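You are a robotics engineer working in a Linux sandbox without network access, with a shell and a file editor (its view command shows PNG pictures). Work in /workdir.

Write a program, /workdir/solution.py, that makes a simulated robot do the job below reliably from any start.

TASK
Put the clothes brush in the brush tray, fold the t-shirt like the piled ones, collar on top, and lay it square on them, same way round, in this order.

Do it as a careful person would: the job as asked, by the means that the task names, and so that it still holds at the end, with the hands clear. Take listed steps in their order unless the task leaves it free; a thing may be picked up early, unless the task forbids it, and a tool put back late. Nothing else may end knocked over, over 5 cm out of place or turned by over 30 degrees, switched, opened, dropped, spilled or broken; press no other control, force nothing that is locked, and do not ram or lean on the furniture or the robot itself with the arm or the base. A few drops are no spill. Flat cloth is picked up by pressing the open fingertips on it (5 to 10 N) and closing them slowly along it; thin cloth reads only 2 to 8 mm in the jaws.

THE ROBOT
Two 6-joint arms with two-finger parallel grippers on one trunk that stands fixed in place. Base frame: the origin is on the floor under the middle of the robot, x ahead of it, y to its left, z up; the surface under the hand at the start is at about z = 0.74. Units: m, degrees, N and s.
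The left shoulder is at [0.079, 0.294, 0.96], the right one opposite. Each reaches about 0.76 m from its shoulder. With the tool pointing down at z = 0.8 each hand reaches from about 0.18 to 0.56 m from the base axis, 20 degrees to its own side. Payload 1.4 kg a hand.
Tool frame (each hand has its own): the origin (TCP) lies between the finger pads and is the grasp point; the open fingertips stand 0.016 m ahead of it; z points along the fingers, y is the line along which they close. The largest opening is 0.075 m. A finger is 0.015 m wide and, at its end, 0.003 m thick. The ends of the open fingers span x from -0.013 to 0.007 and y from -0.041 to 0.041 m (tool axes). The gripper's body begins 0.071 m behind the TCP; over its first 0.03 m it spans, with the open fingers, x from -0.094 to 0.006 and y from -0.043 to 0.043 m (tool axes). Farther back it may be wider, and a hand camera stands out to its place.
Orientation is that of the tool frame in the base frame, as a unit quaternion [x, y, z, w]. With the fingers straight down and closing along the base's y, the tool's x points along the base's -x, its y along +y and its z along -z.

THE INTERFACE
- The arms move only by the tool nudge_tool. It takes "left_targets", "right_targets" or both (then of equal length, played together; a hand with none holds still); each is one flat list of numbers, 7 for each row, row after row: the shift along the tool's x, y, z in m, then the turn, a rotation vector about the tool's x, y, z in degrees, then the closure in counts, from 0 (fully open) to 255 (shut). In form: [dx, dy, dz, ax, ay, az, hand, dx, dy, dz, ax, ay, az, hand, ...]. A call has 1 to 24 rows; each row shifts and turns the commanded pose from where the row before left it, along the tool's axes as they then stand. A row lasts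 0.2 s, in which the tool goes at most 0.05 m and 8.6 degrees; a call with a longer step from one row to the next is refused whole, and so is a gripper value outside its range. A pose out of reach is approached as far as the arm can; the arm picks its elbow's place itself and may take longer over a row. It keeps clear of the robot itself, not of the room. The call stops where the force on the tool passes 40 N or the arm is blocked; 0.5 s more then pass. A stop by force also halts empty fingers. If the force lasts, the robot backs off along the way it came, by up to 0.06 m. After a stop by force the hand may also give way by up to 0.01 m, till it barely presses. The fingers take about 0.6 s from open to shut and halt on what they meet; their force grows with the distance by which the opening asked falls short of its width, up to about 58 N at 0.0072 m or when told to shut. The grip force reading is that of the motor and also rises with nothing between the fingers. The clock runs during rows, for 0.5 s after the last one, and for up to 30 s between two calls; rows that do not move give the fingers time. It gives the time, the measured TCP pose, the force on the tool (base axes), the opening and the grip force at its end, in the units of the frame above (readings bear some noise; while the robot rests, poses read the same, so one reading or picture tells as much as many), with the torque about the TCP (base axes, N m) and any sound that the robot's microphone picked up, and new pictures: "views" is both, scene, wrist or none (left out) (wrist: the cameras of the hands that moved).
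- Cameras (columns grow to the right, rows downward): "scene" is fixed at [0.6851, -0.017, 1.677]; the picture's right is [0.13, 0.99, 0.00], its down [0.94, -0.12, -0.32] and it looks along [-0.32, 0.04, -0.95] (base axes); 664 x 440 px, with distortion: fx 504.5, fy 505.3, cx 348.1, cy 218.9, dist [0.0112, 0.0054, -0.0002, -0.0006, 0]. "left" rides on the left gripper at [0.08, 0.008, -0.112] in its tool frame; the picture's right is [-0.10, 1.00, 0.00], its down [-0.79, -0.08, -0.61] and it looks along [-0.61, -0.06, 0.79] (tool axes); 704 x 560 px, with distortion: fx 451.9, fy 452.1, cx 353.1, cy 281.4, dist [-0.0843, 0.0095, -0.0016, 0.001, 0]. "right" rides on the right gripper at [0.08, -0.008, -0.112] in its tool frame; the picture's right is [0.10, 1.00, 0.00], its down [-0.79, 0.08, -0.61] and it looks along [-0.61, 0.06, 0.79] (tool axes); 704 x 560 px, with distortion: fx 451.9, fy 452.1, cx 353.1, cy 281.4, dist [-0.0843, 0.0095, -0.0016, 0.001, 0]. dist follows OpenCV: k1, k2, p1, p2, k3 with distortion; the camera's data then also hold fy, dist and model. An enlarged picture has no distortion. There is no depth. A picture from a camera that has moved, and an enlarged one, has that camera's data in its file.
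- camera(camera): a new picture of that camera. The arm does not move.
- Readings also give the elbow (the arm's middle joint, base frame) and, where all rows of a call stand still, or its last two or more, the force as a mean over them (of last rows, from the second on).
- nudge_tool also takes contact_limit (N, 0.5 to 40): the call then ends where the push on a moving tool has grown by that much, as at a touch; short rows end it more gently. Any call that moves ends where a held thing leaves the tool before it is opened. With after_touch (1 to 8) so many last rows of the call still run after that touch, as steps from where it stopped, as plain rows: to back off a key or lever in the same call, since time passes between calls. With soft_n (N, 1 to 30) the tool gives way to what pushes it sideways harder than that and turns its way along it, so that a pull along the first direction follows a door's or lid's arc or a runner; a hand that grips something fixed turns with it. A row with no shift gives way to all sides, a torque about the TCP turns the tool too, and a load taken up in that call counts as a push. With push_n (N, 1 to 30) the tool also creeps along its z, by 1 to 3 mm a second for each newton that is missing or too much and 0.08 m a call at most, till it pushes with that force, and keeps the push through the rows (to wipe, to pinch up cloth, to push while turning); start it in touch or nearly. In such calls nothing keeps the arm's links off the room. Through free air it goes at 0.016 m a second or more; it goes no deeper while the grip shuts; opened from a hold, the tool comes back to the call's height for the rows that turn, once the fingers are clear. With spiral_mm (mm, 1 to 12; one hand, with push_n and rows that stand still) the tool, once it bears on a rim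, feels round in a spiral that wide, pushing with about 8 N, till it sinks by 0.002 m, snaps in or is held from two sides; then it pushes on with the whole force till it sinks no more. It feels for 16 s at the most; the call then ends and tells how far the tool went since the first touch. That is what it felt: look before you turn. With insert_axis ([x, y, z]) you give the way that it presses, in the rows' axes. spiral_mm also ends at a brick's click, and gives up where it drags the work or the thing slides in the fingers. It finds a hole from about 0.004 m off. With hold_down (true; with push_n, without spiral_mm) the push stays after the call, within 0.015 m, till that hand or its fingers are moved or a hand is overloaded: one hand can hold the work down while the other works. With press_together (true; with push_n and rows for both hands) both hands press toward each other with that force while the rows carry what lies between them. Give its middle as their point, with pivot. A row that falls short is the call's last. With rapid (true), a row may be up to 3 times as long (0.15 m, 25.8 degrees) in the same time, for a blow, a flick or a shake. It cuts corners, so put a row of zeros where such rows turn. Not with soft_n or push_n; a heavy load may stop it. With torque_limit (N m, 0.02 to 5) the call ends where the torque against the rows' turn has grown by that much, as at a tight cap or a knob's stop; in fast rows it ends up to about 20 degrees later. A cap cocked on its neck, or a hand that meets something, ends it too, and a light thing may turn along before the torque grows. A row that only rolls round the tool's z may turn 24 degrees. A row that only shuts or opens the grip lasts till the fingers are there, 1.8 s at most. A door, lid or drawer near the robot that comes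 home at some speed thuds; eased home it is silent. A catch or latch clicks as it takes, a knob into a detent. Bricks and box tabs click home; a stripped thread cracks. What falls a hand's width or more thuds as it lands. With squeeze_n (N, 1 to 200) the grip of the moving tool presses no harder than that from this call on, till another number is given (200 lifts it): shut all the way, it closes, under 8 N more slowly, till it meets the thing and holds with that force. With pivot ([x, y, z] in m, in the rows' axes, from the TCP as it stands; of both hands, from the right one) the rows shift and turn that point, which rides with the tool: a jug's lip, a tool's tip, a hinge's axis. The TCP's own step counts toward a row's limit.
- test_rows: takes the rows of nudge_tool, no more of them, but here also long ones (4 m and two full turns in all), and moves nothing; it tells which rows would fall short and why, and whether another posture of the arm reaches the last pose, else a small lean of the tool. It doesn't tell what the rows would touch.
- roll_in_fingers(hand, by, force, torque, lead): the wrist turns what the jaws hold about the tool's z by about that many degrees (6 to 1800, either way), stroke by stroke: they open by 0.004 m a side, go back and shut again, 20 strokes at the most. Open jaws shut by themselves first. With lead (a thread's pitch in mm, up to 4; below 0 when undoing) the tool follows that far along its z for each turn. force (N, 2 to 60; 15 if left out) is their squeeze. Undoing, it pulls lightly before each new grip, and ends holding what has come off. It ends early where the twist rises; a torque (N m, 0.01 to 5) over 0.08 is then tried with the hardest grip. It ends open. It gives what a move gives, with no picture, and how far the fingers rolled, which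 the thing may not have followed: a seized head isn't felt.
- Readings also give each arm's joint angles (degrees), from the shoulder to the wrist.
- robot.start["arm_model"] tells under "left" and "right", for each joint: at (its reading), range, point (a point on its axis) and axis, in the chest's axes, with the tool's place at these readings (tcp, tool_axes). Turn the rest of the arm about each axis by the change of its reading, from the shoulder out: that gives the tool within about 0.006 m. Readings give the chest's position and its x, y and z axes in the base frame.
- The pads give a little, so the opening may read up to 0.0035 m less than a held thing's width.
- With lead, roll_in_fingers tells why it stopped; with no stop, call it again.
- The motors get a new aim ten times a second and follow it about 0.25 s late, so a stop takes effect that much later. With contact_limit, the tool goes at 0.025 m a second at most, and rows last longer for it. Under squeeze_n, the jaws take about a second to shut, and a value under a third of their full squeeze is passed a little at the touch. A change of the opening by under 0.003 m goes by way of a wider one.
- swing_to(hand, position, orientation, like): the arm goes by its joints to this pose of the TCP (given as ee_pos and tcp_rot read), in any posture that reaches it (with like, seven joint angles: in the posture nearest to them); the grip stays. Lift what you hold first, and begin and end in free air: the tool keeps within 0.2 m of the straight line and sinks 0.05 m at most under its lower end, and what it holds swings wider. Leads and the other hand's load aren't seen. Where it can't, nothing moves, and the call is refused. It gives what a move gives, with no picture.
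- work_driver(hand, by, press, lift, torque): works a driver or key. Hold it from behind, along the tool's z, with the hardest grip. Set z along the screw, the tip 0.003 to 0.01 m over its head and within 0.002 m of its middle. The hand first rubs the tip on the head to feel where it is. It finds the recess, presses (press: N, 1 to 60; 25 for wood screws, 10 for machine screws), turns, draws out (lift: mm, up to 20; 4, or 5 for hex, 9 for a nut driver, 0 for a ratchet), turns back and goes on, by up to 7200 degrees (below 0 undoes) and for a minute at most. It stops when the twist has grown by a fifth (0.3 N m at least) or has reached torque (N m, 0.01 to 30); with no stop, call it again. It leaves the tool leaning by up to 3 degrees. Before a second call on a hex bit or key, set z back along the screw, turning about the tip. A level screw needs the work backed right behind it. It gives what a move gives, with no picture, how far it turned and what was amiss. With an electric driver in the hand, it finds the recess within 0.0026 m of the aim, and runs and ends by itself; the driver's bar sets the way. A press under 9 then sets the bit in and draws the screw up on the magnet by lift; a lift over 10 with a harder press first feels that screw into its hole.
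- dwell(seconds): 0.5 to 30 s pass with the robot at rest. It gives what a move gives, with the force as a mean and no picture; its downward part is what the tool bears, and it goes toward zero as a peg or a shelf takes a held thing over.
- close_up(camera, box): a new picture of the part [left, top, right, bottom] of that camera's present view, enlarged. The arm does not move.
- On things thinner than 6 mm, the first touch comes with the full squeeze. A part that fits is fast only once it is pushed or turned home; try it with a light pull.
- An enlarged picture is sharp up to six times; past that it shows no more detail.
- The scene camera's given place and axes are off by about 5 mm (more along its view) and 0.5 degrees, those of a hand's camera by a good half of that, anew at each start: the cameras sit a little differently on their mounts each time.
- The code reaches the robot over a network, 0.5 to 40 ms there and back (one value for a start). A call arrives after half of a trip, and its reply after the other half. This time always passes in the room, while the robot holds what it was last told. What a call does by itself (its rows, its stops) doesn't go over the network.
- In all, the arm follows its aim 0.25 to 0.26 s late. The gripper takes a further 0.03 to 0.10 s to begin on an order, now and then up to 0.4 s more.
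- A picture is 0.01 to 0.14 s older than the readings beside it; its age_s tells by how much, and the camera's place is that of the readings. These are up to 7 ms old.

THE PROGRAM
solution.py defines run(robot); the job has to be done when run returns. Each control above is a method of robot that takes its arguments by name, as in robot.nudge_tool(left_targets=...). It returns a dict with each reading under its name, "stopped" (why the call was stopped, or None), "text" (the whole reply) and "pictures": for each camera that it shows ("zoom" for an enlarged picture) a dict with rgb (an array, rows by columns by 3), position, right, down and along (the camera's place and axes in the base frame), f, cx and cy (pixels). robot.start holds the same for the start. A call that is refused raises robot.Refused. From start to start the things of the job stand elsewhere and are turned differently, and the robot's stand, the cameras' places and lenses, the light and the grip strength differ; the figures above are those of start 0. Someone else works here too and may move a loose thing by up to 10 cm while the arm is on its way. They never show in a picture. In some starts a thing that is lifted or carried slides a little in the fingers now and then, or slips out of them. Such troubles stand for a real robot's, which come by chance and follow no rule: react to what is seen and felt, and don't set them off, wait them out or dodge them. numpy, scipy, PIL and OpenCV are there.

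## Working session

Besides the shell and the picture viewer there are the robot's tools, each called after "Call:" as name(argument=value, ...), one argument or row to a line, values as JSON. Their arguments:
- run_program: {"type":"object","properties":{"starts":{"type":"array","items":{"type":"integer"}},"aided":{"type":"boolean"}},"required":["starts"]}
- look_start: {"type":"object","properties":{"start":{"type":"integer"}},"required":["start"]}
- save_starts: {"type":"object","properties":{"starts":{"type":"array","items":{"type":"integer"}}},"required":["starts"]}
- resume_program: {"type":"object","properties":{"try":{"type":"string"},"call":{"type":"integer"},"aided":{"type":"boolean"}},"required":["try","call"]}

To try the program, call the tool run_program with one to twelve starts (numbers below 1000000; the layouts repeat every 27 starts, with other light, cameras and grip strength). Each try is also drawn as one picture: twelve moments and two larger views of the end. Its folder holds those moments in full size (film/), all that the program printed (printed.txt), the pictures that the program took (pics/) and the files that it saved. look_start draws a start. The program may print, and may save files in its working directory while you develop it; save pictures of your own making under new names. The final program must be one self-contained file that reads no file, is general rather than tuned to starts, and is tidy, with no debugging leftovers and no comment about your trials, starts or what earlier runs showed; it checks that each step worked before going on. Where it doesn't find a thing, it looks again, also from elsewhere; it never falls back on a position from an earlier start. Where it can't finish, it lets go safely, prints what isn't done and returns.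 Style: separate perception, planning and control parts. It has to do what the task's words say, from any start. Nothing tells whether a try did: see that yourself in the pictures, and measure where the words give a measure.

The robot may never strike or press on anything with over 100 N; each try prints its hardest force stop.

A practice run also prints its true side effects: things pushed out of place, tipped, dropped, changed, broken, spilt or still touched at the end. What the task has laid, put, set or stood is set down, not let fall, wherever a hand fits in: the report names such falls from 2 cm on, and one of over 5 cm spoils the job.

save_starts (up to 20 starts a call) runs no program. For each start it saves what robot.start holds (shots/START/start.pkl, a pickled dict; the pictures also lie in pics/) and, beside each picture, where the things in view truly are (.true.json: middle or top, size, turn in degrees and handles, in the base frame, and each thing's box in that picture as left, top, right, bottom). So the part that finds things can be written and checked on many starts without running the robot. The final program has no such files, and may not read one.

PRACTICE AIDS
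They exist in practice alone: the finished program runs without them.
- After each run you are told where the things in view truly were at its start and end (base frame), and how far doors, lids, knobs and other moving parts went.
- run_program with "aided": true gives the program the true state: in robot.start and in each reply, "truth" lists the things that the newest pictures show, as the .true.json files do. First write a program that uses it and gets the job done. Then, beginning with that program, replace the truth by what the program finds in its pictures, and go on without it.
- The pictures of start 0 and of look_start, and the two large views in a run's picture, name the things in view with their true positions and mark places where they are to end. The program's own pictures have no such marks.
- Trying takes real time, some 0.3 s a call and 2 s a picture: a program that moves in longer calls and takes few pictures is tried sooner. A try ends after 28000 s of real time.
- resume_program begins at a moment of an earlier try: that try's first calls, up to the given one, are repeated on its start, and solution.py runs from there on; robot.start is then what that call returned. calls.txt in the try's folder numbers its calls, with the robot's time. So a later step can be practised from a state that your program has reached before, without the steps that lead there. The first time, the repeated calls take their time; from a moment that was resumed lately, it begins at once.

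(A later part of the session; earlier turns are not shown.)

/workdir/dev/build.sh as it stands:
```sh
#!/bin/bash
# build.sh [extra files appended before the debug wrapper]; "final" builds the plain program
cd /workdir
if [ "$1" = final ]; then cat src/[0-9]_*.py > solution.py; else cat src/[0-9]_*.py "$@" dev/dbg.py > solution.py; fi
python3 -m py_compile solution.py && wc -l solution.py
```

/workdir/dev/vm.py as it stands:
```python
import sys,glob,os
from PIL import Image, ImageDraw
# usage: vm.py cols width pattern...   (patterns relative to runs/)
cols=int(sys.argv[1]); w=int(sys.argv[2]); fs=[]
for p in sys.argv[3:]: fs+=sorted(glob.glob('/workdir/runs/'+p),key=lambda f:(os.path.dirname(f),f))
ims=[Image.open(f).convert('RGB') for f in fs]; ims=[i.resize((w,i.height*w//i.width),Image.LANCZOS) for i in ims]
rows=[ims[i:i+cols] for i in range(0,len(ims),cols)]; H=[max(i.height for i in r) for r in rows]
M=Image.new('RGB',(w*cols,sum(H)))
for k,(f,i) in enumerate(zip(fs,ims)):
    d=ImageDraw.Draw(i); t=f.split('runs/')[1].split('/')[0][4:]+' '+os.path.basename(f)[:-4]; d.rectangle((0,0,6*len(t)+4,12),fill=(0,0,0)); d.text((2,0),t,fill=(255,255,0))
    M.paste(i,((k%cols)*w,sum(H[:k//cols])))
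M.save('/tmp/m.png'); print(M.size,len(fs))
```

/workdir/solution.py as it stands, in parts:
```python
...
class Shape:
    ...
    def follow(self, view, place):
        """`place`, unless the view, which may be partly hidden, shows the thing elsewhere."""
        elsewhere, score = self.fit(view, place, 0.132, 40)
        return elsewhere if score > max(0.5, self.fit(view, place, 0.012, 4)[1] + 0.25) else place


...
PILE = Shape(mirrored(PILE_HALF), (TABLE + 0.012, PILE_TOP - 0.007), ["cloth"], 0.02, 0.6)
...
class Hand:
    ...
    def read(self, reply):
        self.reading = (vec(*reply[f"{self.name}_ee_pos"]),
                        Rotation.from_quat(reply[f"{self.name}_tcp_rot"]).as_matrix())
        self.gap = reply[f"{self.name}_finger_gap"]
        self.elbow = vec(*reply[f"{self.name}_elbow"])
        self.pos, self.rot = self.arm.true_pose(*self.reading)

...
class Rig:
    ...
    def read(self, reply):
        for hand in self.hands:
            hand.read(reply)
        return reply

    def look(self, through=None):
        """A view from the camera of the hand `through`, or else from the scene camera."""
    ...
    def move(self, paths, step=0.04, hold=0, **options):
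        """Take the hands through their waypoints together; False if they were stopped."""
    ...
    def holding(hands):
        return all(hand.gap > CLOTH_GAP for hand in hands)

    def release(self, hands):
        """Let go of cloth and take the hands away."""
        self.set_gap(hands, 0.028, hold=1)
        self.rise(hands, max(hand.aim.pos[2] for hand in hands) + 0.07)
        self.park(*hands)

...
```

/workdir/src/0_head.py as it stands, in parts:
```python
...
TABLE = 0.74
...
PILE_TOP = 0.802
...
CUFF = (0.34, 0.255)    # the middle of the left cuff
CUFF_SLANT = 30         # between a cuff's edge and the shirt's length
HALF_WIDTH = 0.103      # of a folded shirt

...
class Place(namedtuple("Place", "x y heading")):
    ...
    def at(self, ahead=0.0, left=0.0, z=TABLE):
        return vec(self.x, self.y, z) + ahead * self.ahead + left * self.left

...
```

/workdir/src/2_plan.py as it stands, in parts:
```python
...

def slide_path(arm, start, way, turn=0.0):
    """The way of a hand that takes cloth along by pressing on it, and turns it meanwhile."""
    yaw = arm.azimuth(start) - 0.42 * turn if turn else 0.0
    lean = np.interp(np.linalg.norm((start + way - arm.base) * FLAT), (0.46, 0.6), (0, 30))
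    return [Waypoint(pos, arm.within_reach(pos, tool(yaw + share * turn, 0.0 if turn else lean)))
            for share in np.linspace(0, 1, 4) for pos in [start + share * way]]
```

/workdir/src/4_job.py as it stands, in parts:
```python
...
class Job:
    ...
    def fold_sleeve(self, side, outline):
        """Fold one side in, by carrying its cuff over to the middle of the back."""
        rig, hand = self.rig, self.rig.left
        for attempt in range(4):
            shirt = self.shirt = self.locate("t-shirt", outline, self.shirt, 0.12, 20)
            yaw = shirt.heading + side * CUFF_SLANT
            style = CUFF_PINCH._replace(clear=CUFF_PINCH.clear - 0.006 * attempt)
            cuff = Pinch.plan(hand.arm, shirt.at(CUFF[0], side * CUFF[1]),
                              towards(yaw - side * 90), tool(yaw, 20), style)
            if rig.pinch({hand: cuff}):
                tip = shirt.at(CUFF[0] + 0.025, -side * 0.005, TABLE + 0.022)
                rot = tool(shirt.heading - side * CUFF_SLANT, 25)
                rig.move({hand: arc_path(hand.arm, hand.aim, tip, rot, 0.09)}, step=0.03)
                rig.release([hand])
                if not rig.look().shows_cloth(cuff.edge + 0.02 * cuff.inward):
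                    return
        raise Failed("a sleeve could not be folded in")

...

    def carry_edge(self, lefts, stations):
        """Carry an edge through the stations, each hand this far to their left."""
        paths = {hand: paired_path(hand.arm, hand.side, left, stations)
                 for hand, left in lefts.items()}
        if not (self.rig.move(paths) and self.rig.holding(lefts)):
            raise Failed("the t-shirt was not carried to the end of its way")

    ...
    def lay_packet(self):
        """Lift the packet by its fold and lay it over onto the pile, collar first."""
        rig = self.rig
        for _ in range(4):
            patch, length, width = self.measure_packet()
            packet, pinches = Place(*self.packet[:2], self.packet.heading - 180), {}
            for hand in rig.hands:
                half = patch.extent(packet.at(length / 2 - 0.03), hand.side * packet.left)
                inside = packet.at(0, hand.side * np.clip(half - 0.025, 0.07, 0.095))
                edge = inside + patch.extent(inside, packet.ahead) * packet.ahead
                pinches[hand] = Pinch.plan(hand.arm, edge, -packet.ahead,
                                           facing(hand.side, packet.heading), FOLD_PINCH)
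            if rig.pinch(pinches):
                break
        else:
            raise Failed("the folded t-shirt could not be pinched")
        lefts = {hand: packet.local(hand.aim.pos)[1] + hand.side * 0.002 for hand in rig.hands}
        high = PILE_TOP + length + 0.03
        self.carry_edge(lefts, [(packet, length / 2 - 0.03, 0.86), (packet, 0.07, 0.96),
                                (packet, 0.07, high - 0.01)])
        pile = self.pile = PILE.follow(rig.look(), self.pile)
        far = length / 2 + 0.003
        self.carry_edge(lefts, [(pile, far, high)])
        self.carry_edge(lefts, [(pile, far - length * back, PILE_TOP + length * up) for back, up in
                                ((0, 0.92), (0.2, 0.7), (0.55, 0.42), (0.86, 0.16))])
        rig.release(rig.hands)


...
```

```bash
cd /workdir; python3 - <<'E'
def sub(f,a,b):
    s=open(f).read(); assert s.count(a)==1,(f,a,s.count(a)); open(f,'w').write(s.replace(a,b))
sub('src/0_head.py','HALF_WIDTH = 0.103      # of a folded shirt','HALF_WIDTH = 0.097      # to fold the shirt to; it widens to that of the piled ones when lifted')
sub('src/4_job.py','shirt.at(CUFF[0] + 0.025, -side * 0.005, TABLE + 0.022)','shirt.at(CUFF[0] + 0.04, -side * 0.022, TABLE + 0.022)')
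sub('src/4_job.py','''    def carry_edge(self, lefts, stations):''','''    def carry_edge(self, lefts, stations, step=0.04):''')
sub('src/4_job.py','self.rig.move(paths) and self.rig.holding(lefts)','self.rig.move(paths, step) and self.rig.holding(lefts)')
sub('src/4_job.py','''        high = PILE_TOP + length + 0.03
        self.carry_edge(lefts, [(packet, length / 2 - 0.03, 0.86), (packet, 0.07, 0.96),
                                (packet, 0.07, high - 0.01)])
        pile = self.pile = PILE.follow(rig.look(), self.pile)
        far = length / 2 + 0.003
        self.carry_edge(lefts, [(pile, far, high)])
        self.carry_edge(lefts, [(pile, far - length * back, PILE_TOP + length * up) for back, up in
                                ((0, 0.92), (0.2, 0.7), (0.55, 0.42), (0.86, 0.16))])
        rig.release(rig.hands)
''','''        self.pile = PILE.follow(rig.look(), self.pile)
        self.carry_edge(lefts, turnover_stations(packet, length, self.pile), step=0.048)
        rig.release(rig.hands)
''')
sub('src/2_plan.py','''def slide_path(arm''','''def turnover_stations(packet, length, pile):
    """The way of the packet's fold: up, across to the pile's far edge, then down and back.

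    It is one sweep, because the side folds creep open for as long as the packet hangs.
    """
    far, high = length / 2 + 0.007, PILE_TOP + length + 0.025
    return ([(packet, length / 2 - 0.03, 0.87), (packet, 0.09, high - 0.02), (pile, far, high)]
            + [(pile, far - length * back, PILE_TOP + length * up)
               for back, up in ((0, 0.92), (0.2, 0.7), (0.57, 0.42), (0.89, 0.16))])


def slide_path(arm''')
E
dev/build.sh final; awk 'length>100' solution.py
```

```text
1258 solution.py
```

Call:
run_program(
  starts=[129,130,131,132,133,134,135,136,137,138,139,140],
)

```text
start 129: the program ran to its end; ended at 174 s after 141 calls; force stops 0; side effects: none; picture: runs/046_start129/film.png
truly, at the start (base frame, m): clothes brush middle [0.468, 0.157, 0.761], turned -9.0 degrees; brush tray top [0.556, -0.198, 0.744], turned -83.0 degrees; purple t-shirt middle [0.469, 0.24, 0.742], its own corners (two of the hem, then the upper outer ends) [[0.209, 0.058, 0.742], [0.209, 0.422, 0.743], [0.596, 0.515, 0.743], [0.596, -0.035, 0.743]], the middle of its top edge [0.693, 0.24, 0.742], 100% lying open; folded purple t-shirt middle [0.328, -0.216, 0.792], turned -92.0 degrees; folded purple t-shirt middle [0.325, -0.217, 0.771], turned -91.0 degrees; folded purple t-shirt middle [0.331, -0.225, 0.75], turned -94.0 degrees; brush tray middle [0.556, -0.198, 0.752], turned -83.0 degrees
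truly, at the end (base frame, m): clothes brush middle [0.551, -0.187, 0.761], turned -81.0 degrees; brush tray top [0.556, -0.198, 0.744], turned -83.0 degrees; purple t-shirt middle [0.315, -0.209, 0.816], its own corners (two of the hem, then the upper outer ends) [[0.424, -0.146, 0.809], [0.415, -0.261, 0.817], [0.363, -0.2, 0.807], [0.354, -0.283, 0.821]], the middle of its top edge [0.434, -0.218, 0.804], 27% lying open; folded purple t-shirt middle [0.328, -0.216, 0.792], turned -92.0 degrees; folded purple t-shirt middle [0.325, -0.217, 0.771], turned -91.0 degrees; folded purple t-shirt middle [0.331, -0.225, 0.75], turned -94.0 degrees

start 130: the program ran to its end; ended at 193 s after 153 calls; force stops 0; side effects: none; picture: runs/046_start130/film.png
truly, at the start (base frame, m): clothes brush middle [0.464, 0.131, 0.761], turned -13.0 degrees; brush tray top [0.62, -0.167, 0.744], turned -99.0 degrees; purple t-shirt middle [0.469, 0.24, 0.742], its own corners (two of the hem, then the upper outer ends) [[0.209, 0.058, 0.742], [0.209, 0.422, 0.743], [0.596, 0.515, 0.743], [0.596, -0.035, 0.743]], the middle of its top edge [0.693, 0.24, 0.742], 100% lying open; folded purple t-shirt middle [0.334, -0.216, 0.792], turned -90.0 degrees; folded purple t-shirt middle [0.334, -0.214, 0.771], turned -89.0 degrees; folded purple t-shirt middle [0.337, -0.222, 0.75], turned -91.0 degrees; brush tray middle [0.62, -0.167, 0.752], turned -99.0 degrees
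truly, at the end (base frame, m): clothes brush middle [0.619, -0.17, 0.761], turned -95.0 degrees; brush tray top [0.62, -0.167, 0.744], turned -99.0 degrees; purple t-shirt middle [0.316, -0.207, 0.818], its own corners (two of the hem, then the upper outer ends) [[0.397, -0.186, 0.82], [0.402, -0.276, 0.825], [0.373, -0.189, 0.822], [0.364, -0.238, 0.818]], the middle of its top edge [0.428, -0.194, 0.804], 25% lying open; folded purple t-shirt middle [0.334, -0.216, 0.792], turned -90.0 degrees; folded purple t-shirt middle [0.334, -0.214, 0.771], turned -89.0 degrees; folded purple t-shirt middle [0.337, -0.222, 0.75], turned -91.0 degrees

start 131: the program ran to its end; ended at 164 s after 141 calls; force stops 0; side effects: none; picture: runs/046_start131/film.png
truly, at the start (base frame, m): clothes brush middle [0.472, 0.038, 0.761], turned -12.0 degrees; brush tray top [0.662, -0.302, 0.744], turned -90.0 degrees; purple t-shirt middle [0.469, 0.14, 0.742], its own corners (two of the hem, then the upper outer ends) [[0.209, -0.042, 0.742], [0.209, 0.322, 0.743], [0.596, 0.415, 0.743], [0.596, -0.135, 0.743]], the middle of its top edge [0.693, 0.14, 0.742], 100% lying open; folded purple t-shirt middle [0.334, -0.242, 0.792], turned -88.0 degrees; folded purple t-shirt middle [0.336, -0.239, 0.771], turned -87.0 degrees; folded purple t-shirt middle [0.339, -0.247, 0.75], turned -90.0 degrees
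truly, at the end (base frame, m): clothes brush middle [0.663, -0.318, 0.761], turned -89.0 degrees; brush tray top [0.662, -0.302, 0.744], turned -90.0 degrees; purple t-shirt middle [0.316, -0.235, 0.816], its own corners (two of the hem, then the upper outer ends) [[0.401, -0.187, 0.809], [0.452, -0.315, 0.814], [0.355, -0.176, 0.831], [0.359, -0.29, 0.815]], the middle of its top edge [0.429, -0.232, 0.809], 26% lying open; folded purple t-shirt middle [0.334, -0.242, 0.792], turned -88.0 degrees; folded purple t-shirt middle [0.336, -0.239, 0.771], turned -87.0 degrees; folded purple t-shirt middle [0.339, -0.247, 0.75], turned -90.0 degrees

start 132: the program ran to its end; ended at 147 s after 118 calls; force stops 0; side effects: none; picture: runs/046_start132/film.png
truly, at the start (base frame, m): clothes brush middle [0.52, 0.09, 0.761], turned -25.0 degrees; brush tray top [0.629, -0.244, 0.744], turned -82.0 degrees; purple t-shirt middle [0.519, 0.19, 0.742], its own corners (two of the hem, then the upper outer ends) [[0.259, 0.008, 0.742], [0.259, 0.372, 0.743], [0.646, 0.465, 0.743], [0.646, -0.085, 0.743]], the middle of its top edge [0.743, 0.19, 0.742], 100% lying open; folded purple t-shirt middle [0.384, -0.266, 0.792], turned -90.0 degrees; folded purple t-shirt middle [0.384, -0.264, 0.771], turned -89.0 degrees; folded purple t-shirt middle [0.387, -0.272, 0.75], turned -91.0 degrees; brush tray middle [0.629, -0.244, 0.752], turned -82.0 degrees
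truly, at the end (base frame, m): clothes brush middle [0.63, -0.232, 0.761], turned -82.0 degrees; brush tray top [0.629, -0.244, 0.744], turned -82.0 degrees; purple t-shirt middle [0.373, -0.264, 0.819], its own corners (two of the hem, then the upper outer ends) [[0.491, -0.229, 0.804], [0.483, -0.334, 0.816], [0.431, -0.253, 0.811], [0.406, -0.291, 0.815]], the middle of its top edge [0.485, -0.26, 0.814], 25% lying open; folded purple t-shirt middle [0.384, -0.266, 0.792], turned -90.0 degrees; folded purple t-shirt middle [0.384, -0.264, 0.771], turned -89.0 degrees; folded purple t-shirt middle [0.387, -0.272, 0.75], turned -91.0 degrees

start 133: the program ran to its end; ended at 167 s after 143 calls; force stops 0; side effects: none; picture: runs/046_start133/film.png
truly, at the start (base frame, m): clothes brush middle [0.522, 0.094, 0.761], turned -7.0 degrees; brush tray top [0.623, -0.269, 0.744], turned -96.0 degrees; purple t-shirt middle [0.519, 0.19, 0.742], its own corners (two of the hem, then the upper outer ends) [[0.259, 0.008, 0.742], [0.259, 0.372, 0.743], [0.646, 0.465, 0.743], [0.646, -0.085, 0.743]], the middle of its top edge [0.743, 0.19, 0.742], 100% lying open; folded purple t-shirt middle [0.377, -0.251, 0.792], turned -89.0 degrees; folded purple t-shirt middle [0.378, -0.249, 0.771], turned -88.0 degrees; folded purple t-shirt middle [0.38, -0.257, 0.75], turned -90.0 degrees
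truly, at the end (base frame, m): clothes brush middle [0.625, -0.262, 0.761], turned -96.0 degrees; brush tray top [0.623, -0.269, 0.744], turned -96.0 degrees; purple t-shirt middle [0.528, 0.187, 0.748], its own corners (two of the hem, then the upper outer ends) [[0.278, 0.137, 0.748], [0.279, 0.235, 0.753], [0.654, 0.13, 0.764], [0.676, 0.217, 0.746]], the middle of its top edge [0.746, 0.174, 0.742], 50% lying open; folded purple t-shirt middle [0.377, -0.251, 0.792], turned -89.0 degrees; folded purple t-shirt middle [0.378, -0.249, 0.771], turned -88.0 degrees; folded purple t-shirt middle [0.38, -0.257, 0.75], turned -90.0 degrees
Not done: folding the t-shirt, laying it square on the pile (the hem could not be pinched).

start 134: the program ran to its end; ended at 208 s after 155 calls; force stops 0; side effects: none; picture: runs/046_start134/film.png
truly, at the start (base frame, m): clothes brush middle [0.47, 0.14, 0.761], turned -25.0 degrees; brush tray top [0.596, -0.259, 0.744], turned -93.0 degrees; purple t-shirt middle [0.469, 0.24, 0.742], its own corners (two of the hem, then the upper outer ends) [[0.209, 0.058, 0.742], [0.209, 0.422, 0.743], [0.596, 0.515, 0.743], [0.596, -0.035, 0.743]], the middle of its top edge [0.693, 0.24, 0.742], 100% lying open; folded purple t-shirt middle [0.334, -0.216, 0.792], turned -90.0 degrees; folded purple t-shirt middle [0.334, -0.214, 0.771], turned -89.0 degrees; folded purple t-shirt middle [0.337, -0.222, 0.75], turned -91.0 degrees
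truly, at the end (base frame, m): clothes brush middle [0.591, -0.272, 0.761], turned -92.0 degrees; brush tray top [0.596, -0.259, 0.744], turned -93.0 degrees; purple t-shirt middle [0.326, -0.217, 0.819], its own corners (two of the hem, then the upper outer ends) [[0.428, -0.152, 0.804], [0.417, -0.258, 0.808], [0.366, -0.177, 0.824], [0.377, -0.226, 0.816]], the middle of its top edge [0.438, -0.228, 0.804], 25% lying open; folded purple t-shirt middle [0.334, -0.216, 0.792], turned -90.0 degrees; folded purple t-shirt middle [0.334, -0.214, 0.771], turned -89.0 degrees; folded purple t-shirt middle [0.337, -0.222, 0.75], turned -91.0 degrees

start 135: the program ran to its end; ended at 174 s after 150 calls; force stops 0; side effects: none; picture: runs/046_start135/film.png
truly, at the start (base frame, m): clothes brush middle [0.47, 0.14, 0.761], turned -25.0 degrees; brush tray top [0.613, -0.196, 0.744], turned -108.0 degrees; purple t-shirt middle [0.469, 0.24, 0.742], its own corners (two of the hem, then the upper outer ends) [[0.209, 0.058, 0.742], [0.209, 0.422, 0.743], [0.596, 0.515, 0.743], [0.596, -0.035, 0.743]], the middle of its top edge [0.693, 0.24, 0.742], 100% lying open; folded purple t-shirt middle [0.334, -0.216, 0.792], turned -90.0 degrees; folded purple t-shirt middle [0.334, -0.214, 0.771], turned -89.0 degrees; folded purple t-shirt middle [0.337, -0.222, 0.75], turned -91.0 degrees; brush tray middle [0.613, -0.196, 0.752], turned -108.0 degrees
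truly, at the end (base frame, m): clothes brush middle [0.609, -0.204, 0.761], turned -110.0 degrees; brush tray top [0.614, -0.196, 0.744], turned -108.0 degrees; purple t-shirt middle [0.324, -0.208, 0.818], its own corners (two of the hem, then the upper outer ends) [[0.416, -0.128, 0.804], [0.401, -0.286, 0.826], [0.36, -0.155, 0.824], [0.367, -0.217, 0.82]], the middle of its top edge [0.441, -0.204, 0.804], 26% lying open; folded purple t-shirt middle [0.334, -0.216, 0.792], turned -90.0 degrees; folded purple t-shirt middle [0.334, -0.214, 0.771], turned -89.0 degrees; folded purple t-shirt middle [0.337, -0.222, 0.75], turned -91.0 degrees

start 136: the program ran to its end; ended at 182 s after 144 calls; force stops 0; side effects: none; picture: runs/046_start136/film.png
truly, at the start (base frame, m): clothes brush middle [0.468, 0.094, 0.761], turned -19.0 degrees; brush tray top [0.635, -0.279, 0.744], turned -98.0 degrees; purple t-shirt middle [0.469, 0.19, 0.742], its own corners (two of the hem, then the upper outer ends) [[0.209, 0.008, 0.742], [0.209, 0.372, 0.743], [0.596, 0.465, 0.743], [0.596, -0.085, 0.743]], the middle of its top edge [0.693, 0.19, 0.742], 100% lying open; folded purple t-shirt middle [0.329, -0.237, 0.792], turned -92.0 degrees; folded purple t-shirt middle [0.326, -0.237, 0.771], turned -91.0 degrees; folded purple t-shirt middle [0.332, -0.245, 0.75], turned -93.0 degrees; brush tray middle [0.635, -0.279, 0.752], turned -98.0 degrees
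truly, at the end (base frame, m): clothes brush middle [0.634, -0.292, 0.761], turned -98.0 degrees; brush tray top [0.635, -0.279, 0.744], turned -98.0 degrees; purple t-shirt middle [0.304, -0.239, 0.816], its own corners (two of the hem, then the upper outer ends) [[0.435, -0.22, 0.804], [0.403, -0.293, 0.811], [0.348, -0.191, 0.813], [0.351, -0.25, 0.811]], the middle of its top edge [0.421, -0.228, 0.81], 26% lying open; folded purple t-shirt middle [0.329, -0.237, 0.792], turned -92.0 degrees; folded purple t-shirt middle [0.326, -0.237, 0.771], turned -91.0 degrees; folded purple t-shirt middle [0.332, -0.245, 0.75], turned -93.0 degrees

start 137: the program ran to its end; ended at 197 s after 154 calls; force stops 0; side effects: none; picture: runs/046_start137/film.png
truly, at the start (base frame, m): clothes brush middle [0.47, 0.09, 0.761], turned -25.0 degrees; brush tray top [0.589, -0.301, 0.744], turned -92.0 degrees; purple t-shirt middle [0.469, 0.19, 0.742], its own corners (two of the hem, then the upper outer ends) [[0.209, 0.008, 0.742], [0.209, 0.372, 0.743], [0.596, 0.465, 0.743], [0.596, -0.085, 0.743]], the middle of its top edge [0.693, 0.19, 0.742], 100% lying open; folded purple t-shirt middle [0.335, -0.249, 0.792], turned -89.0 degrees; folded purple t-shirt middle [0.336, -0.247, 0.771], turned -88.0 degrees; folded purple t-shirt middle [0.339, -0.255, 0.75], turned -91.0 degrees
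truly, at the end (base frame, m): clothes brush middle [0.583, -0.302, 0.761], turned -91.0 degrees; brush tray top [0.589, -0.301, 0.744], turned -92.0 degrees; purple t-shirt middle [0.332, -0.246, 0.816], its own corners (two of the hem, then the upper outer ends) [[0.451, -0.182, 0.805], [0.438, -0.327, 0.811], [0.373, -0.192, 0.822], [0.365, -0.32, 0.823]], the middle of its top edge [0.449, -0.248, 0.807], 26% lying open; folded purple t-shirt middle [0.335, -0.249, 0.792], turned -89.0 degrees; folded purple t-shirt middle [0.336, -0.247, 0.771], turned -88.0 degrees; folded purple t-shirt middle [0.339, -0.255, 0.75], turned -91.0 degrees

start 138: the program ran to its end; ended at 172 s after 140 calls; force stops 0; side effects: none; picture: runs/046_start138/film.png
truly, at the start (base frame, m): clothes brush middle [0.47, 0.14, 0.761], turned -25.0 degrees; brush tray top [0.628, -0.176, 0.744], turned -86.0 degrees; purple t-shirt middle [0.469, 0.24, 0.742], its own corners (two of the hem, then the upper outer ends) [[0.209, 0.058, 0.742], [0.209, 0.422, 0.743], [0.596, 0.515, 0.743], [0.596, -0.035, 0.743]], the middle of its top edge [0.693, 0.24, 0.742], 100% lying open; folded purple t-shirt middle [0.327, -0.21, 0.792], turned -87.0 degrees; folded purple t-shirt middle [0.329, -0.207, 0.771], turned -86.0 degrees; folded purple t-shirt middle [0.334, -0.214, 0.75], turned -89.0 degrees; brush tray middle [0.628, -0.176, 0.752], turned -86.0 degrees
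truly, at the end (base frame, m): clothes brush middle [0.625, -0.173, 0.761], turned -87.0 degrees; brush tray top [0.628, -0.176, 0.744], turned -86.0 degrees; purple t-shirt middle [0.325, -0.191, 0.818], its own corners (two of the hem, then the upper outer ends) [[0.409, -0.14, 0.804], [0.415, -0.257, 0.804], [0.375, -0.144, 0.829], [0.381, -0.252, 0.832]], the middle of its top edge [0.438, -0.169, 0.804], 26% lying open; folded purple t-shirt middle [0.327, -0.21, 0.792], turned -87.0 degrees; folded purple t-shirt middle [0.329, -0.207, 0.771], turned -86.0 degrees; folded purple t-shirt middle [0.334, -0.214, 0.75], turned -89.0 degrees

start 139: the program ran to its end; ended at 186 s after 148 calls; force stops 0; side effects: none; picture: runs/046_start139/film.png
truly, at the start (base frame, m): clothes brush middle [0.52, 0.09, 0.761], turned -25.0 degrees; brush tray top [0.721, -0.203, 0.744], turned -82.0 degrees; purple t-shirt middle [0.519, 0.19, 0.742], its own corners (two of the hem, then the upper outer ends) [[0.259, 0.008, 0.742], [0.259, 0.372, 0.743], [0.646, 0.465, 0.743], [0.646, -0.085, 0.743]], the middle of its top edge [0.743, 0.19, 0.742], 100% lying open; folded purple t-shirt middle [0.378, -0.247, 0.792], turned -90.0 degrees; folded purple t-shirt middle [0.378, -0.246, 0.771], turned -88.0 degrees; folded purple t-shirt middle [0.382, -0.253, 0.75], turned -91.0 degrees
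truly, at the end (base frame, m): clothes brush middle [0.736, -0.196, 0.761], turned -72.0 degrees; brush tray top [0.72, -0.203, 0.744], turned -82.0 degrees; purple t-shirt middle [0.371, -0.24, 0.815], its own corners (two of the hem, then the upper outer ends) [[0.497, -0.187, 0.804], [0.489, -0.307, 0.815], [0.434, -0.218, 0.814], [0.421, -0.29, 0.821]], the middle of its top edge [0.486, -0.241, 0.809], 28% lying open; folded purple t-shirt middle [0.378, -0.247, 0.792], turned -90.0 degrees; folded purple t-shirt middle [0.378, -0.246, 0.771], turned -88.0 degrees; folded purple t-shirt middle [0.382, -0.253, 0.75], turned -91.0 degrees

start 140: the program ran to its end; ended at 173 s after 142 calls; force stops 0; side effects: none; picture: runs/046_start140/film.png
truly, at the start (base frame, m): clothes brush middle [0.464, 0.153, 0.761], turned 2.0 degrees; brush tray top [0.603, -0.209, 0.744], turned -98.0 degrees; purple t-shirt middle [0.469, 0.24, 0.742], its own corners (two of the hem, then the upper outer ends) [[0.209, 0.058, 0.742], [0.209, 0.422, 0.743], [0.596, 0.515, 0.743], [0.596, -0.035, 0.743]], the middle of its top edge [0.693, 0.24, 0.742], 100% lying open; folded purple t-shirt middle [0.333, -0.22, 0.792], turned -91.0 degrees; folded purple t-shirt middle [0.331, -0.22, 0.771], turned -90.0 degrees; folded purple t-shirt middle [0.336, -0.227, 0.75], turned -92.0 degrees; brush tray middle [0.603, -0.209, 0.752], turned -98.0 degrees
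truly, at the end (base frame, m): clothes brush middle [0.61, -0.198, 0.761], turned -87.0 degrees; brush tray top [0.603, -0.209, 0.744], turned -98.0 degrees; purple t-shirt middle [0.325, -0.216, 0.817], its own corners (two of the hem, then the upper outer ends) [[0.431, -0.154, 0.805], [0.427, -0.287, 0.81], [0.364, -0.207, 0.808], [0.37, -0.278, 0.83]], the middle of its top edge [0.445, -0.235, 0.804], 27% lying open; folded purple t-shirt middle [0.333, -0.22, 0.792], turned -91.0 degrees; folded purple t-shirt middle [0.331, -0.22, 0.771], turned -90.0 degrees; folded purple t-shirt middle [0.336, -0.227, 0.75], turned -92.0 degrees
```

```bash
cd /workdir; cp solution.py /tmp/solution_046.py; V=1 python3 dev/over.py 046; ls runs/046_start133/pics | grep png | tr '\n' ' '; tail -75 runs/046_start133/calls.txt | awk '{printf "%s:%s:%s ",$1,$2,substr($4,1,3)}'; python3 dev/vm.py 5 400 '046_start133/pics/09*.png' '046_start133/pics/1*.png'
```

```text
132 far 122 near 123 left 116 right 108 width 225 at fold 195 at collar 222
133 far 113 near 120 left 107 right 102 width 209 at fold 189 at collar 207
134 far 120 near 128 left 105 right 107 width 213 at fold 201 at collar 213
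135 far 139 near 133 left 121 right 105 width 227 at fold 198 at collar 224
136 far 122 near 147 left 109 right 110 width 219 at fold 198 at collar 217
137 far 129 near 126 left 108 right 105 width 213 at fold 201 at collar 213
138 far 131 near 126 left 134 right 103 width 237 at fold 209 at collar 233
139 far 135 near 132 left 122 right 111 width 234 at fold 204 at collar 234
140 far 129 near 138 left 109 right 113 width 222 at fold 203 at collar 222
046 9 mean far 127 near 130 left 114 right 107 width 222 at fold 200 at collar 220
046 9 max  far 139 near 147 left 134 right 113 width 237 at fold 209 at collar 234
000_left.png 000_right.png 000_scene.png 003_scene.png 004_scene.png 006_left.png 008_left.png 010_left.png 014_right.png 016_right.png 018_right.png 021_scene.png 022_scene.png 023_scene.png 026_right.png 031_scene.png 033_scene.png 042_scene.png 043_scene.png 044_scene.png 047_left.png 060_scene.png 061_scene.png 064_left.png 076_scene.png 077_scene.png 080_left.png 094_scene.png 098_left.png 099_right.png 111_scene.png 115_left.png 116_right.png 128_scene.png 132_left.png 133_right.png 145_scene.png 149_left.png 150_right.png 162_scene.png 69:78.2:swi 70:79.8:nud 71:79.8:cam 72:81.0:nud 73:81.9:nud 74:83.2:nud 75:84.6:nud 76:91.9:nud 77:94.2:nud 78:95.4:nud 79:96.3:nud 80:97.0:nud 81:98.5:swi 82:98.5:cam 83:99.8:swi 84:101.8:swi 85:102.9:nud 86:103.0:cam 87:103.0:cam 88:104.1:nud 89:105.1:nud 90:106.4:nud 91:108.7:nud 92:109.9:nud 93:110.8:nud 94:111.7:nud 95:113.0:swi 96:115.1:swi 97:115.1:cam 98:116.4:swi 99:118.4:swi 100:119.5:nud 101:119.6:cam 102:119.6:cam 103:121.0:nud 104:121.9:nud 105:123.2:nud 106:125.6:nud 107:126.7:nud 108:127.6:nud 109:128.6:nud 110:129.9:swi 111:131.9:swi 112:131.9:cam 113:133.2:swi 114:135.2:swi 115:136.3:nud 116:136.4:cam 117:136.4:cam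 118:137.6:nud 119:138.5:nud 120:139.8:nud 121:142.2:nud 122:143.3:nud 123:144.2:nud 124:145.2:nud 125:146.5:swi 126:148.5:swi 127:148.5:cam 128:149.8:swi 129:151.8:swi 130:153.0:nud 131:153.0:cam 132:153.0:cam 133:154.4:nud 134:155.3:nud 135:156.6:nud 136:159.0:nud 137:160.1:nud 138:161.1:nud 139:162.1:nud 140:163.4:swi 141:165.4:swi 142:165.4:cam 143:166.6:nud (2000, 954) 13
```

View /tmp/m.png

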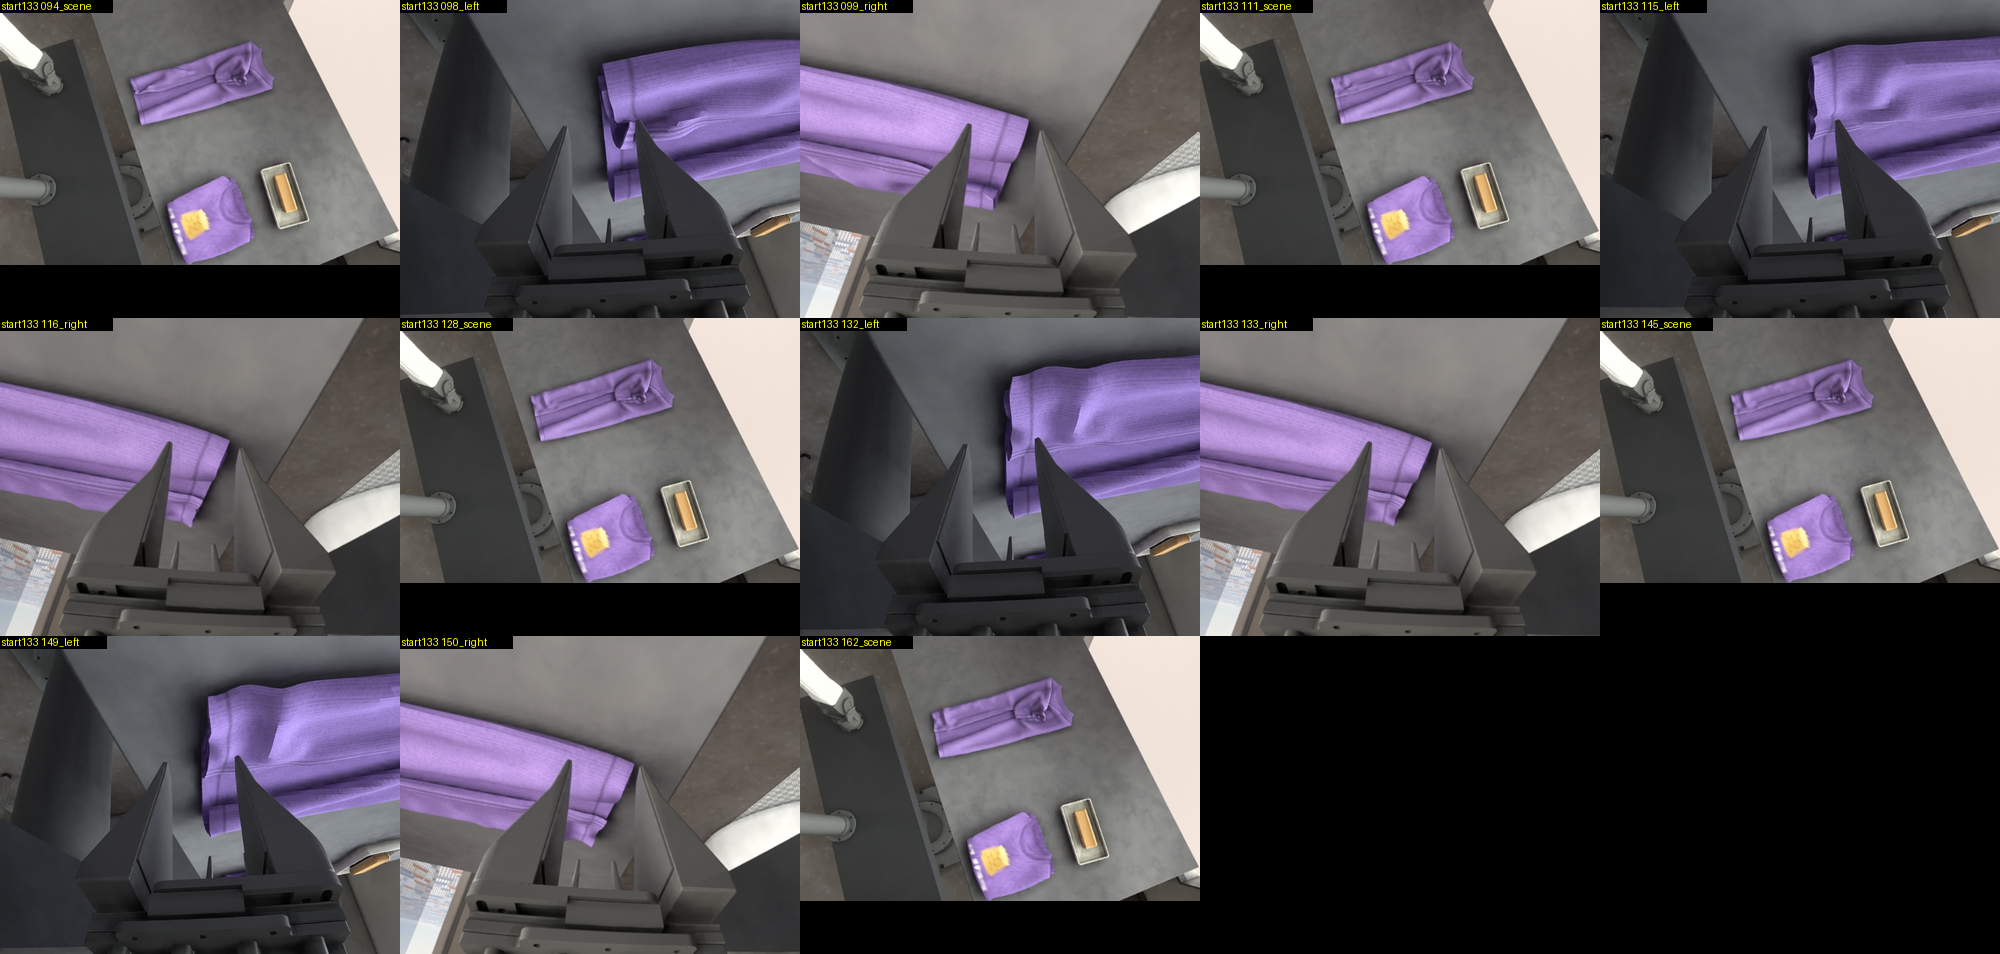

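```bash
cd /workdir; dev/build.sh
```

```text
1370 solution.py
```

Call:
run_program(
  starts=[133,136],
  aided=true,
)

```text
start 133: the program ran to its end; ended at 54 s after 55 calls; force stops 0; side effects: none; picture: runs/047_start133/film.png
truly, at the start (base frame, m): clothes brush middle [0.522, 0.094, 0.761], turned -7.0 degrees; brush tray top [0.623, -0.269, 0.744], turned -96.0 degrees; purple t-shirt middle [0.519, 0.19, 0.742], its own corners (two of the hem, then the upper outer ends) [[0.259, 0.008, 0.742], [0.259, 0.372, 0.743], [0.646, 0.465, 0.743], [0.646, -0.085, 0.743]], the middle of its top edge [0.743, 0.19, 0.742], 100% lying open; folded purple t-shirt middle [0.377, -0.251, 0.792], turned -89.0 degrees; folded purple t-shirt middle [0.378, -0.249, 0.771], turned -88.0 degrees; folded purple t-shirt middle [0.38, -0.257, 0.75], turned -90.0 degrees
truly, at the end (base frame, m): clothes brush middle [0.627, -0.256, 0.761], turned -96.0 degrees; brush tray top [0.623, -0.269, 0.744], turned -96.0 degrees; purple t-shirt middle [0.519, 0.19, 0.742], its own corners (two of the hem, then the upper outer ends) [[0.259, 0.008, 0.742], [0.259, 0.372, 0.742], [0.646, 0.465, 0.742], [0.646, -0.085, 0.742]], the middle of its top edge [0.743, 0.19, 0.742], 100% lying open; folded purple t-shirt middle [0.377, -0.251, 0.792], turned -89.0 degrees; folded purple t-shirt middle [0.378, -0.249, 0.771], turned -88.0 degrees; folded purple t-shirt middle [0.38, -0.257, 0.75], turned -90.0 degrees
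Not done: putting the brush in its tray, folding the t-shirt, laying it square on the pile (the brush was not found).

start 136: the program ran to its end; ended at 176 s after 143 calls; force stops 0; side effects: none; picture: runs/047_start136/film.png
truly, at the start (base frame, m): clothes brush middle [0.468, 0.094, 0.761], turned -19.0 degrees; brush tray top [0.635, -0.279, 0.744], turned -98.0 degrees; purple t-shirt middle [0.469, 0.19, 0.742], its own corners (two of the hem, then the upper outer ends) [[0.209, 0.008, 0.742], [0.209, 0.372, 0.743], [0.596, 0.465, 0.743], [0.596, -0.085, 0.743]], the middle of its top edge [0.693, 0.19, 0.742], 100% lying open; folded purple t-shirt middle [0.329, -0.237, 0.792], turned -92.0 degrees; folded purple t-shirt middle [0.326, -0.237, 0.771], turned -91.0 degrees; folded purple t-shirt middle [0.332, -0.245, 0.75], turned -93.0 degrees; brush tray middle [0.635, -0.279, 0.752], turned -98.0 degrees
truly, at the end (base frame, m): clothes brush middle [0.635, -0.293, 0.761], turned -97.0 degrees; brush tray top [0.635, -0.279, 0.744], turned -98.0 degrees; purple t-shirt middle [0.318, -0.244, 0.815], its own corners (two of the hem, then the upper outer ends) [[0.446, -0.187, 0.803], [0.434, -0.347, 0.806], [0.379, -0.221, 0.81], [0.34, -0.294, 0.813]], the middle of its top edge [0.429, -0.243, 0.815], 27% lying open; folded purple t-shirt middle [0.329, -0.237, 0.792], turned -92.0 degrees; folded purple t-shirt middle [0.326, -0.237, 0.771], turned -91.0 degrees; folded purple t-shirt middle [0.332, -0.245, 0.75], turned -93.0 degrees
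```

```bash
cd /workdir; cp /tmp/solution_042.py solution.py; grep -E "cam |fit|TRUE clothes" runs/047_start133/log.txt | tail -24 | cut -c1-150; python3 dev/vm.py 4 500 '047_start133/v03[89]*.jpg' '047_start133/v04*.jpg' '047_start133/v05*.jpg'
```

```text
     fit BRUSH (0.518 0.097 -7.4) -> (0.525 0.103 -6.0) 0.87
[28] cam scene <carry_brush<stow_brush
        TRUE clothes brush {'centre': [0.596, -0.077, 0.802], 'yaw': -49.0, 'tilt': 2}
     fit TRAY (0.619 -0.265 85.0) -> (0.620 -0.265 85.3) 1.00
     fit TRAY (0.619 -0.265 85.0) -> (0.622 -0.265 82.8) 1.00
[30] cam scene <carry_brush<stow_brush
        TRUE clothes brush {'centre': [0.618, -0.256, 0.81], 'yaw': -94.0, 'tilt': 5}
     fit TRAY (0.619 -0.265 85.0) -> (0.611 -0.266 89.9) 0.42
     fit TRAY (0.619 -0.265 85.0) -> (0.613 -0.266 88.3) 0.46
[38] cam scene <locate<stow_brush
        TRUE clothes brush {'centre': [0.627, -0.256, 0.761], 'yaw': -96.0, 'tilt': 0}
     fit TRAY (0.619 -0.265 85.0) -> (0.619 -0.265 84.3) 1.00
[39] cam scene <locate<stow_brush
     fit BRUSH (0.520 -0.060 0.0) -> (0.624 -0.249 83.6) 0.44
[41] cam right <look_at<locate<stow_brush
     fit BRUSH (0.520 -0.060 0.0) -> (0.663 -0.229 84.2) 0.26
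[44] cam right <look_at<locate<stow_brush
     fit BRUSH (0.520 -0.060 0.0) -> (0.647 -0.256 -94.5) 0.34
[47] cam right <look_at<locate<stow_brush
     fit BRUSH (0.520 -0.060 0.0) -> (0.611 -0.222 35.3) 0.20
[50] cam left <look_at<locate<stow_brush
     fit BRUSH (0.520 -0.060 0.0) -> (0.852 0.014 65.4) 0.20
[53] cam right <look_at<locate<stow_brush
     fit BRUSH (0.520 -0.060 0.0) -> (0.624 -0.259 80.4) 0.33
(2000, 794) 7
```

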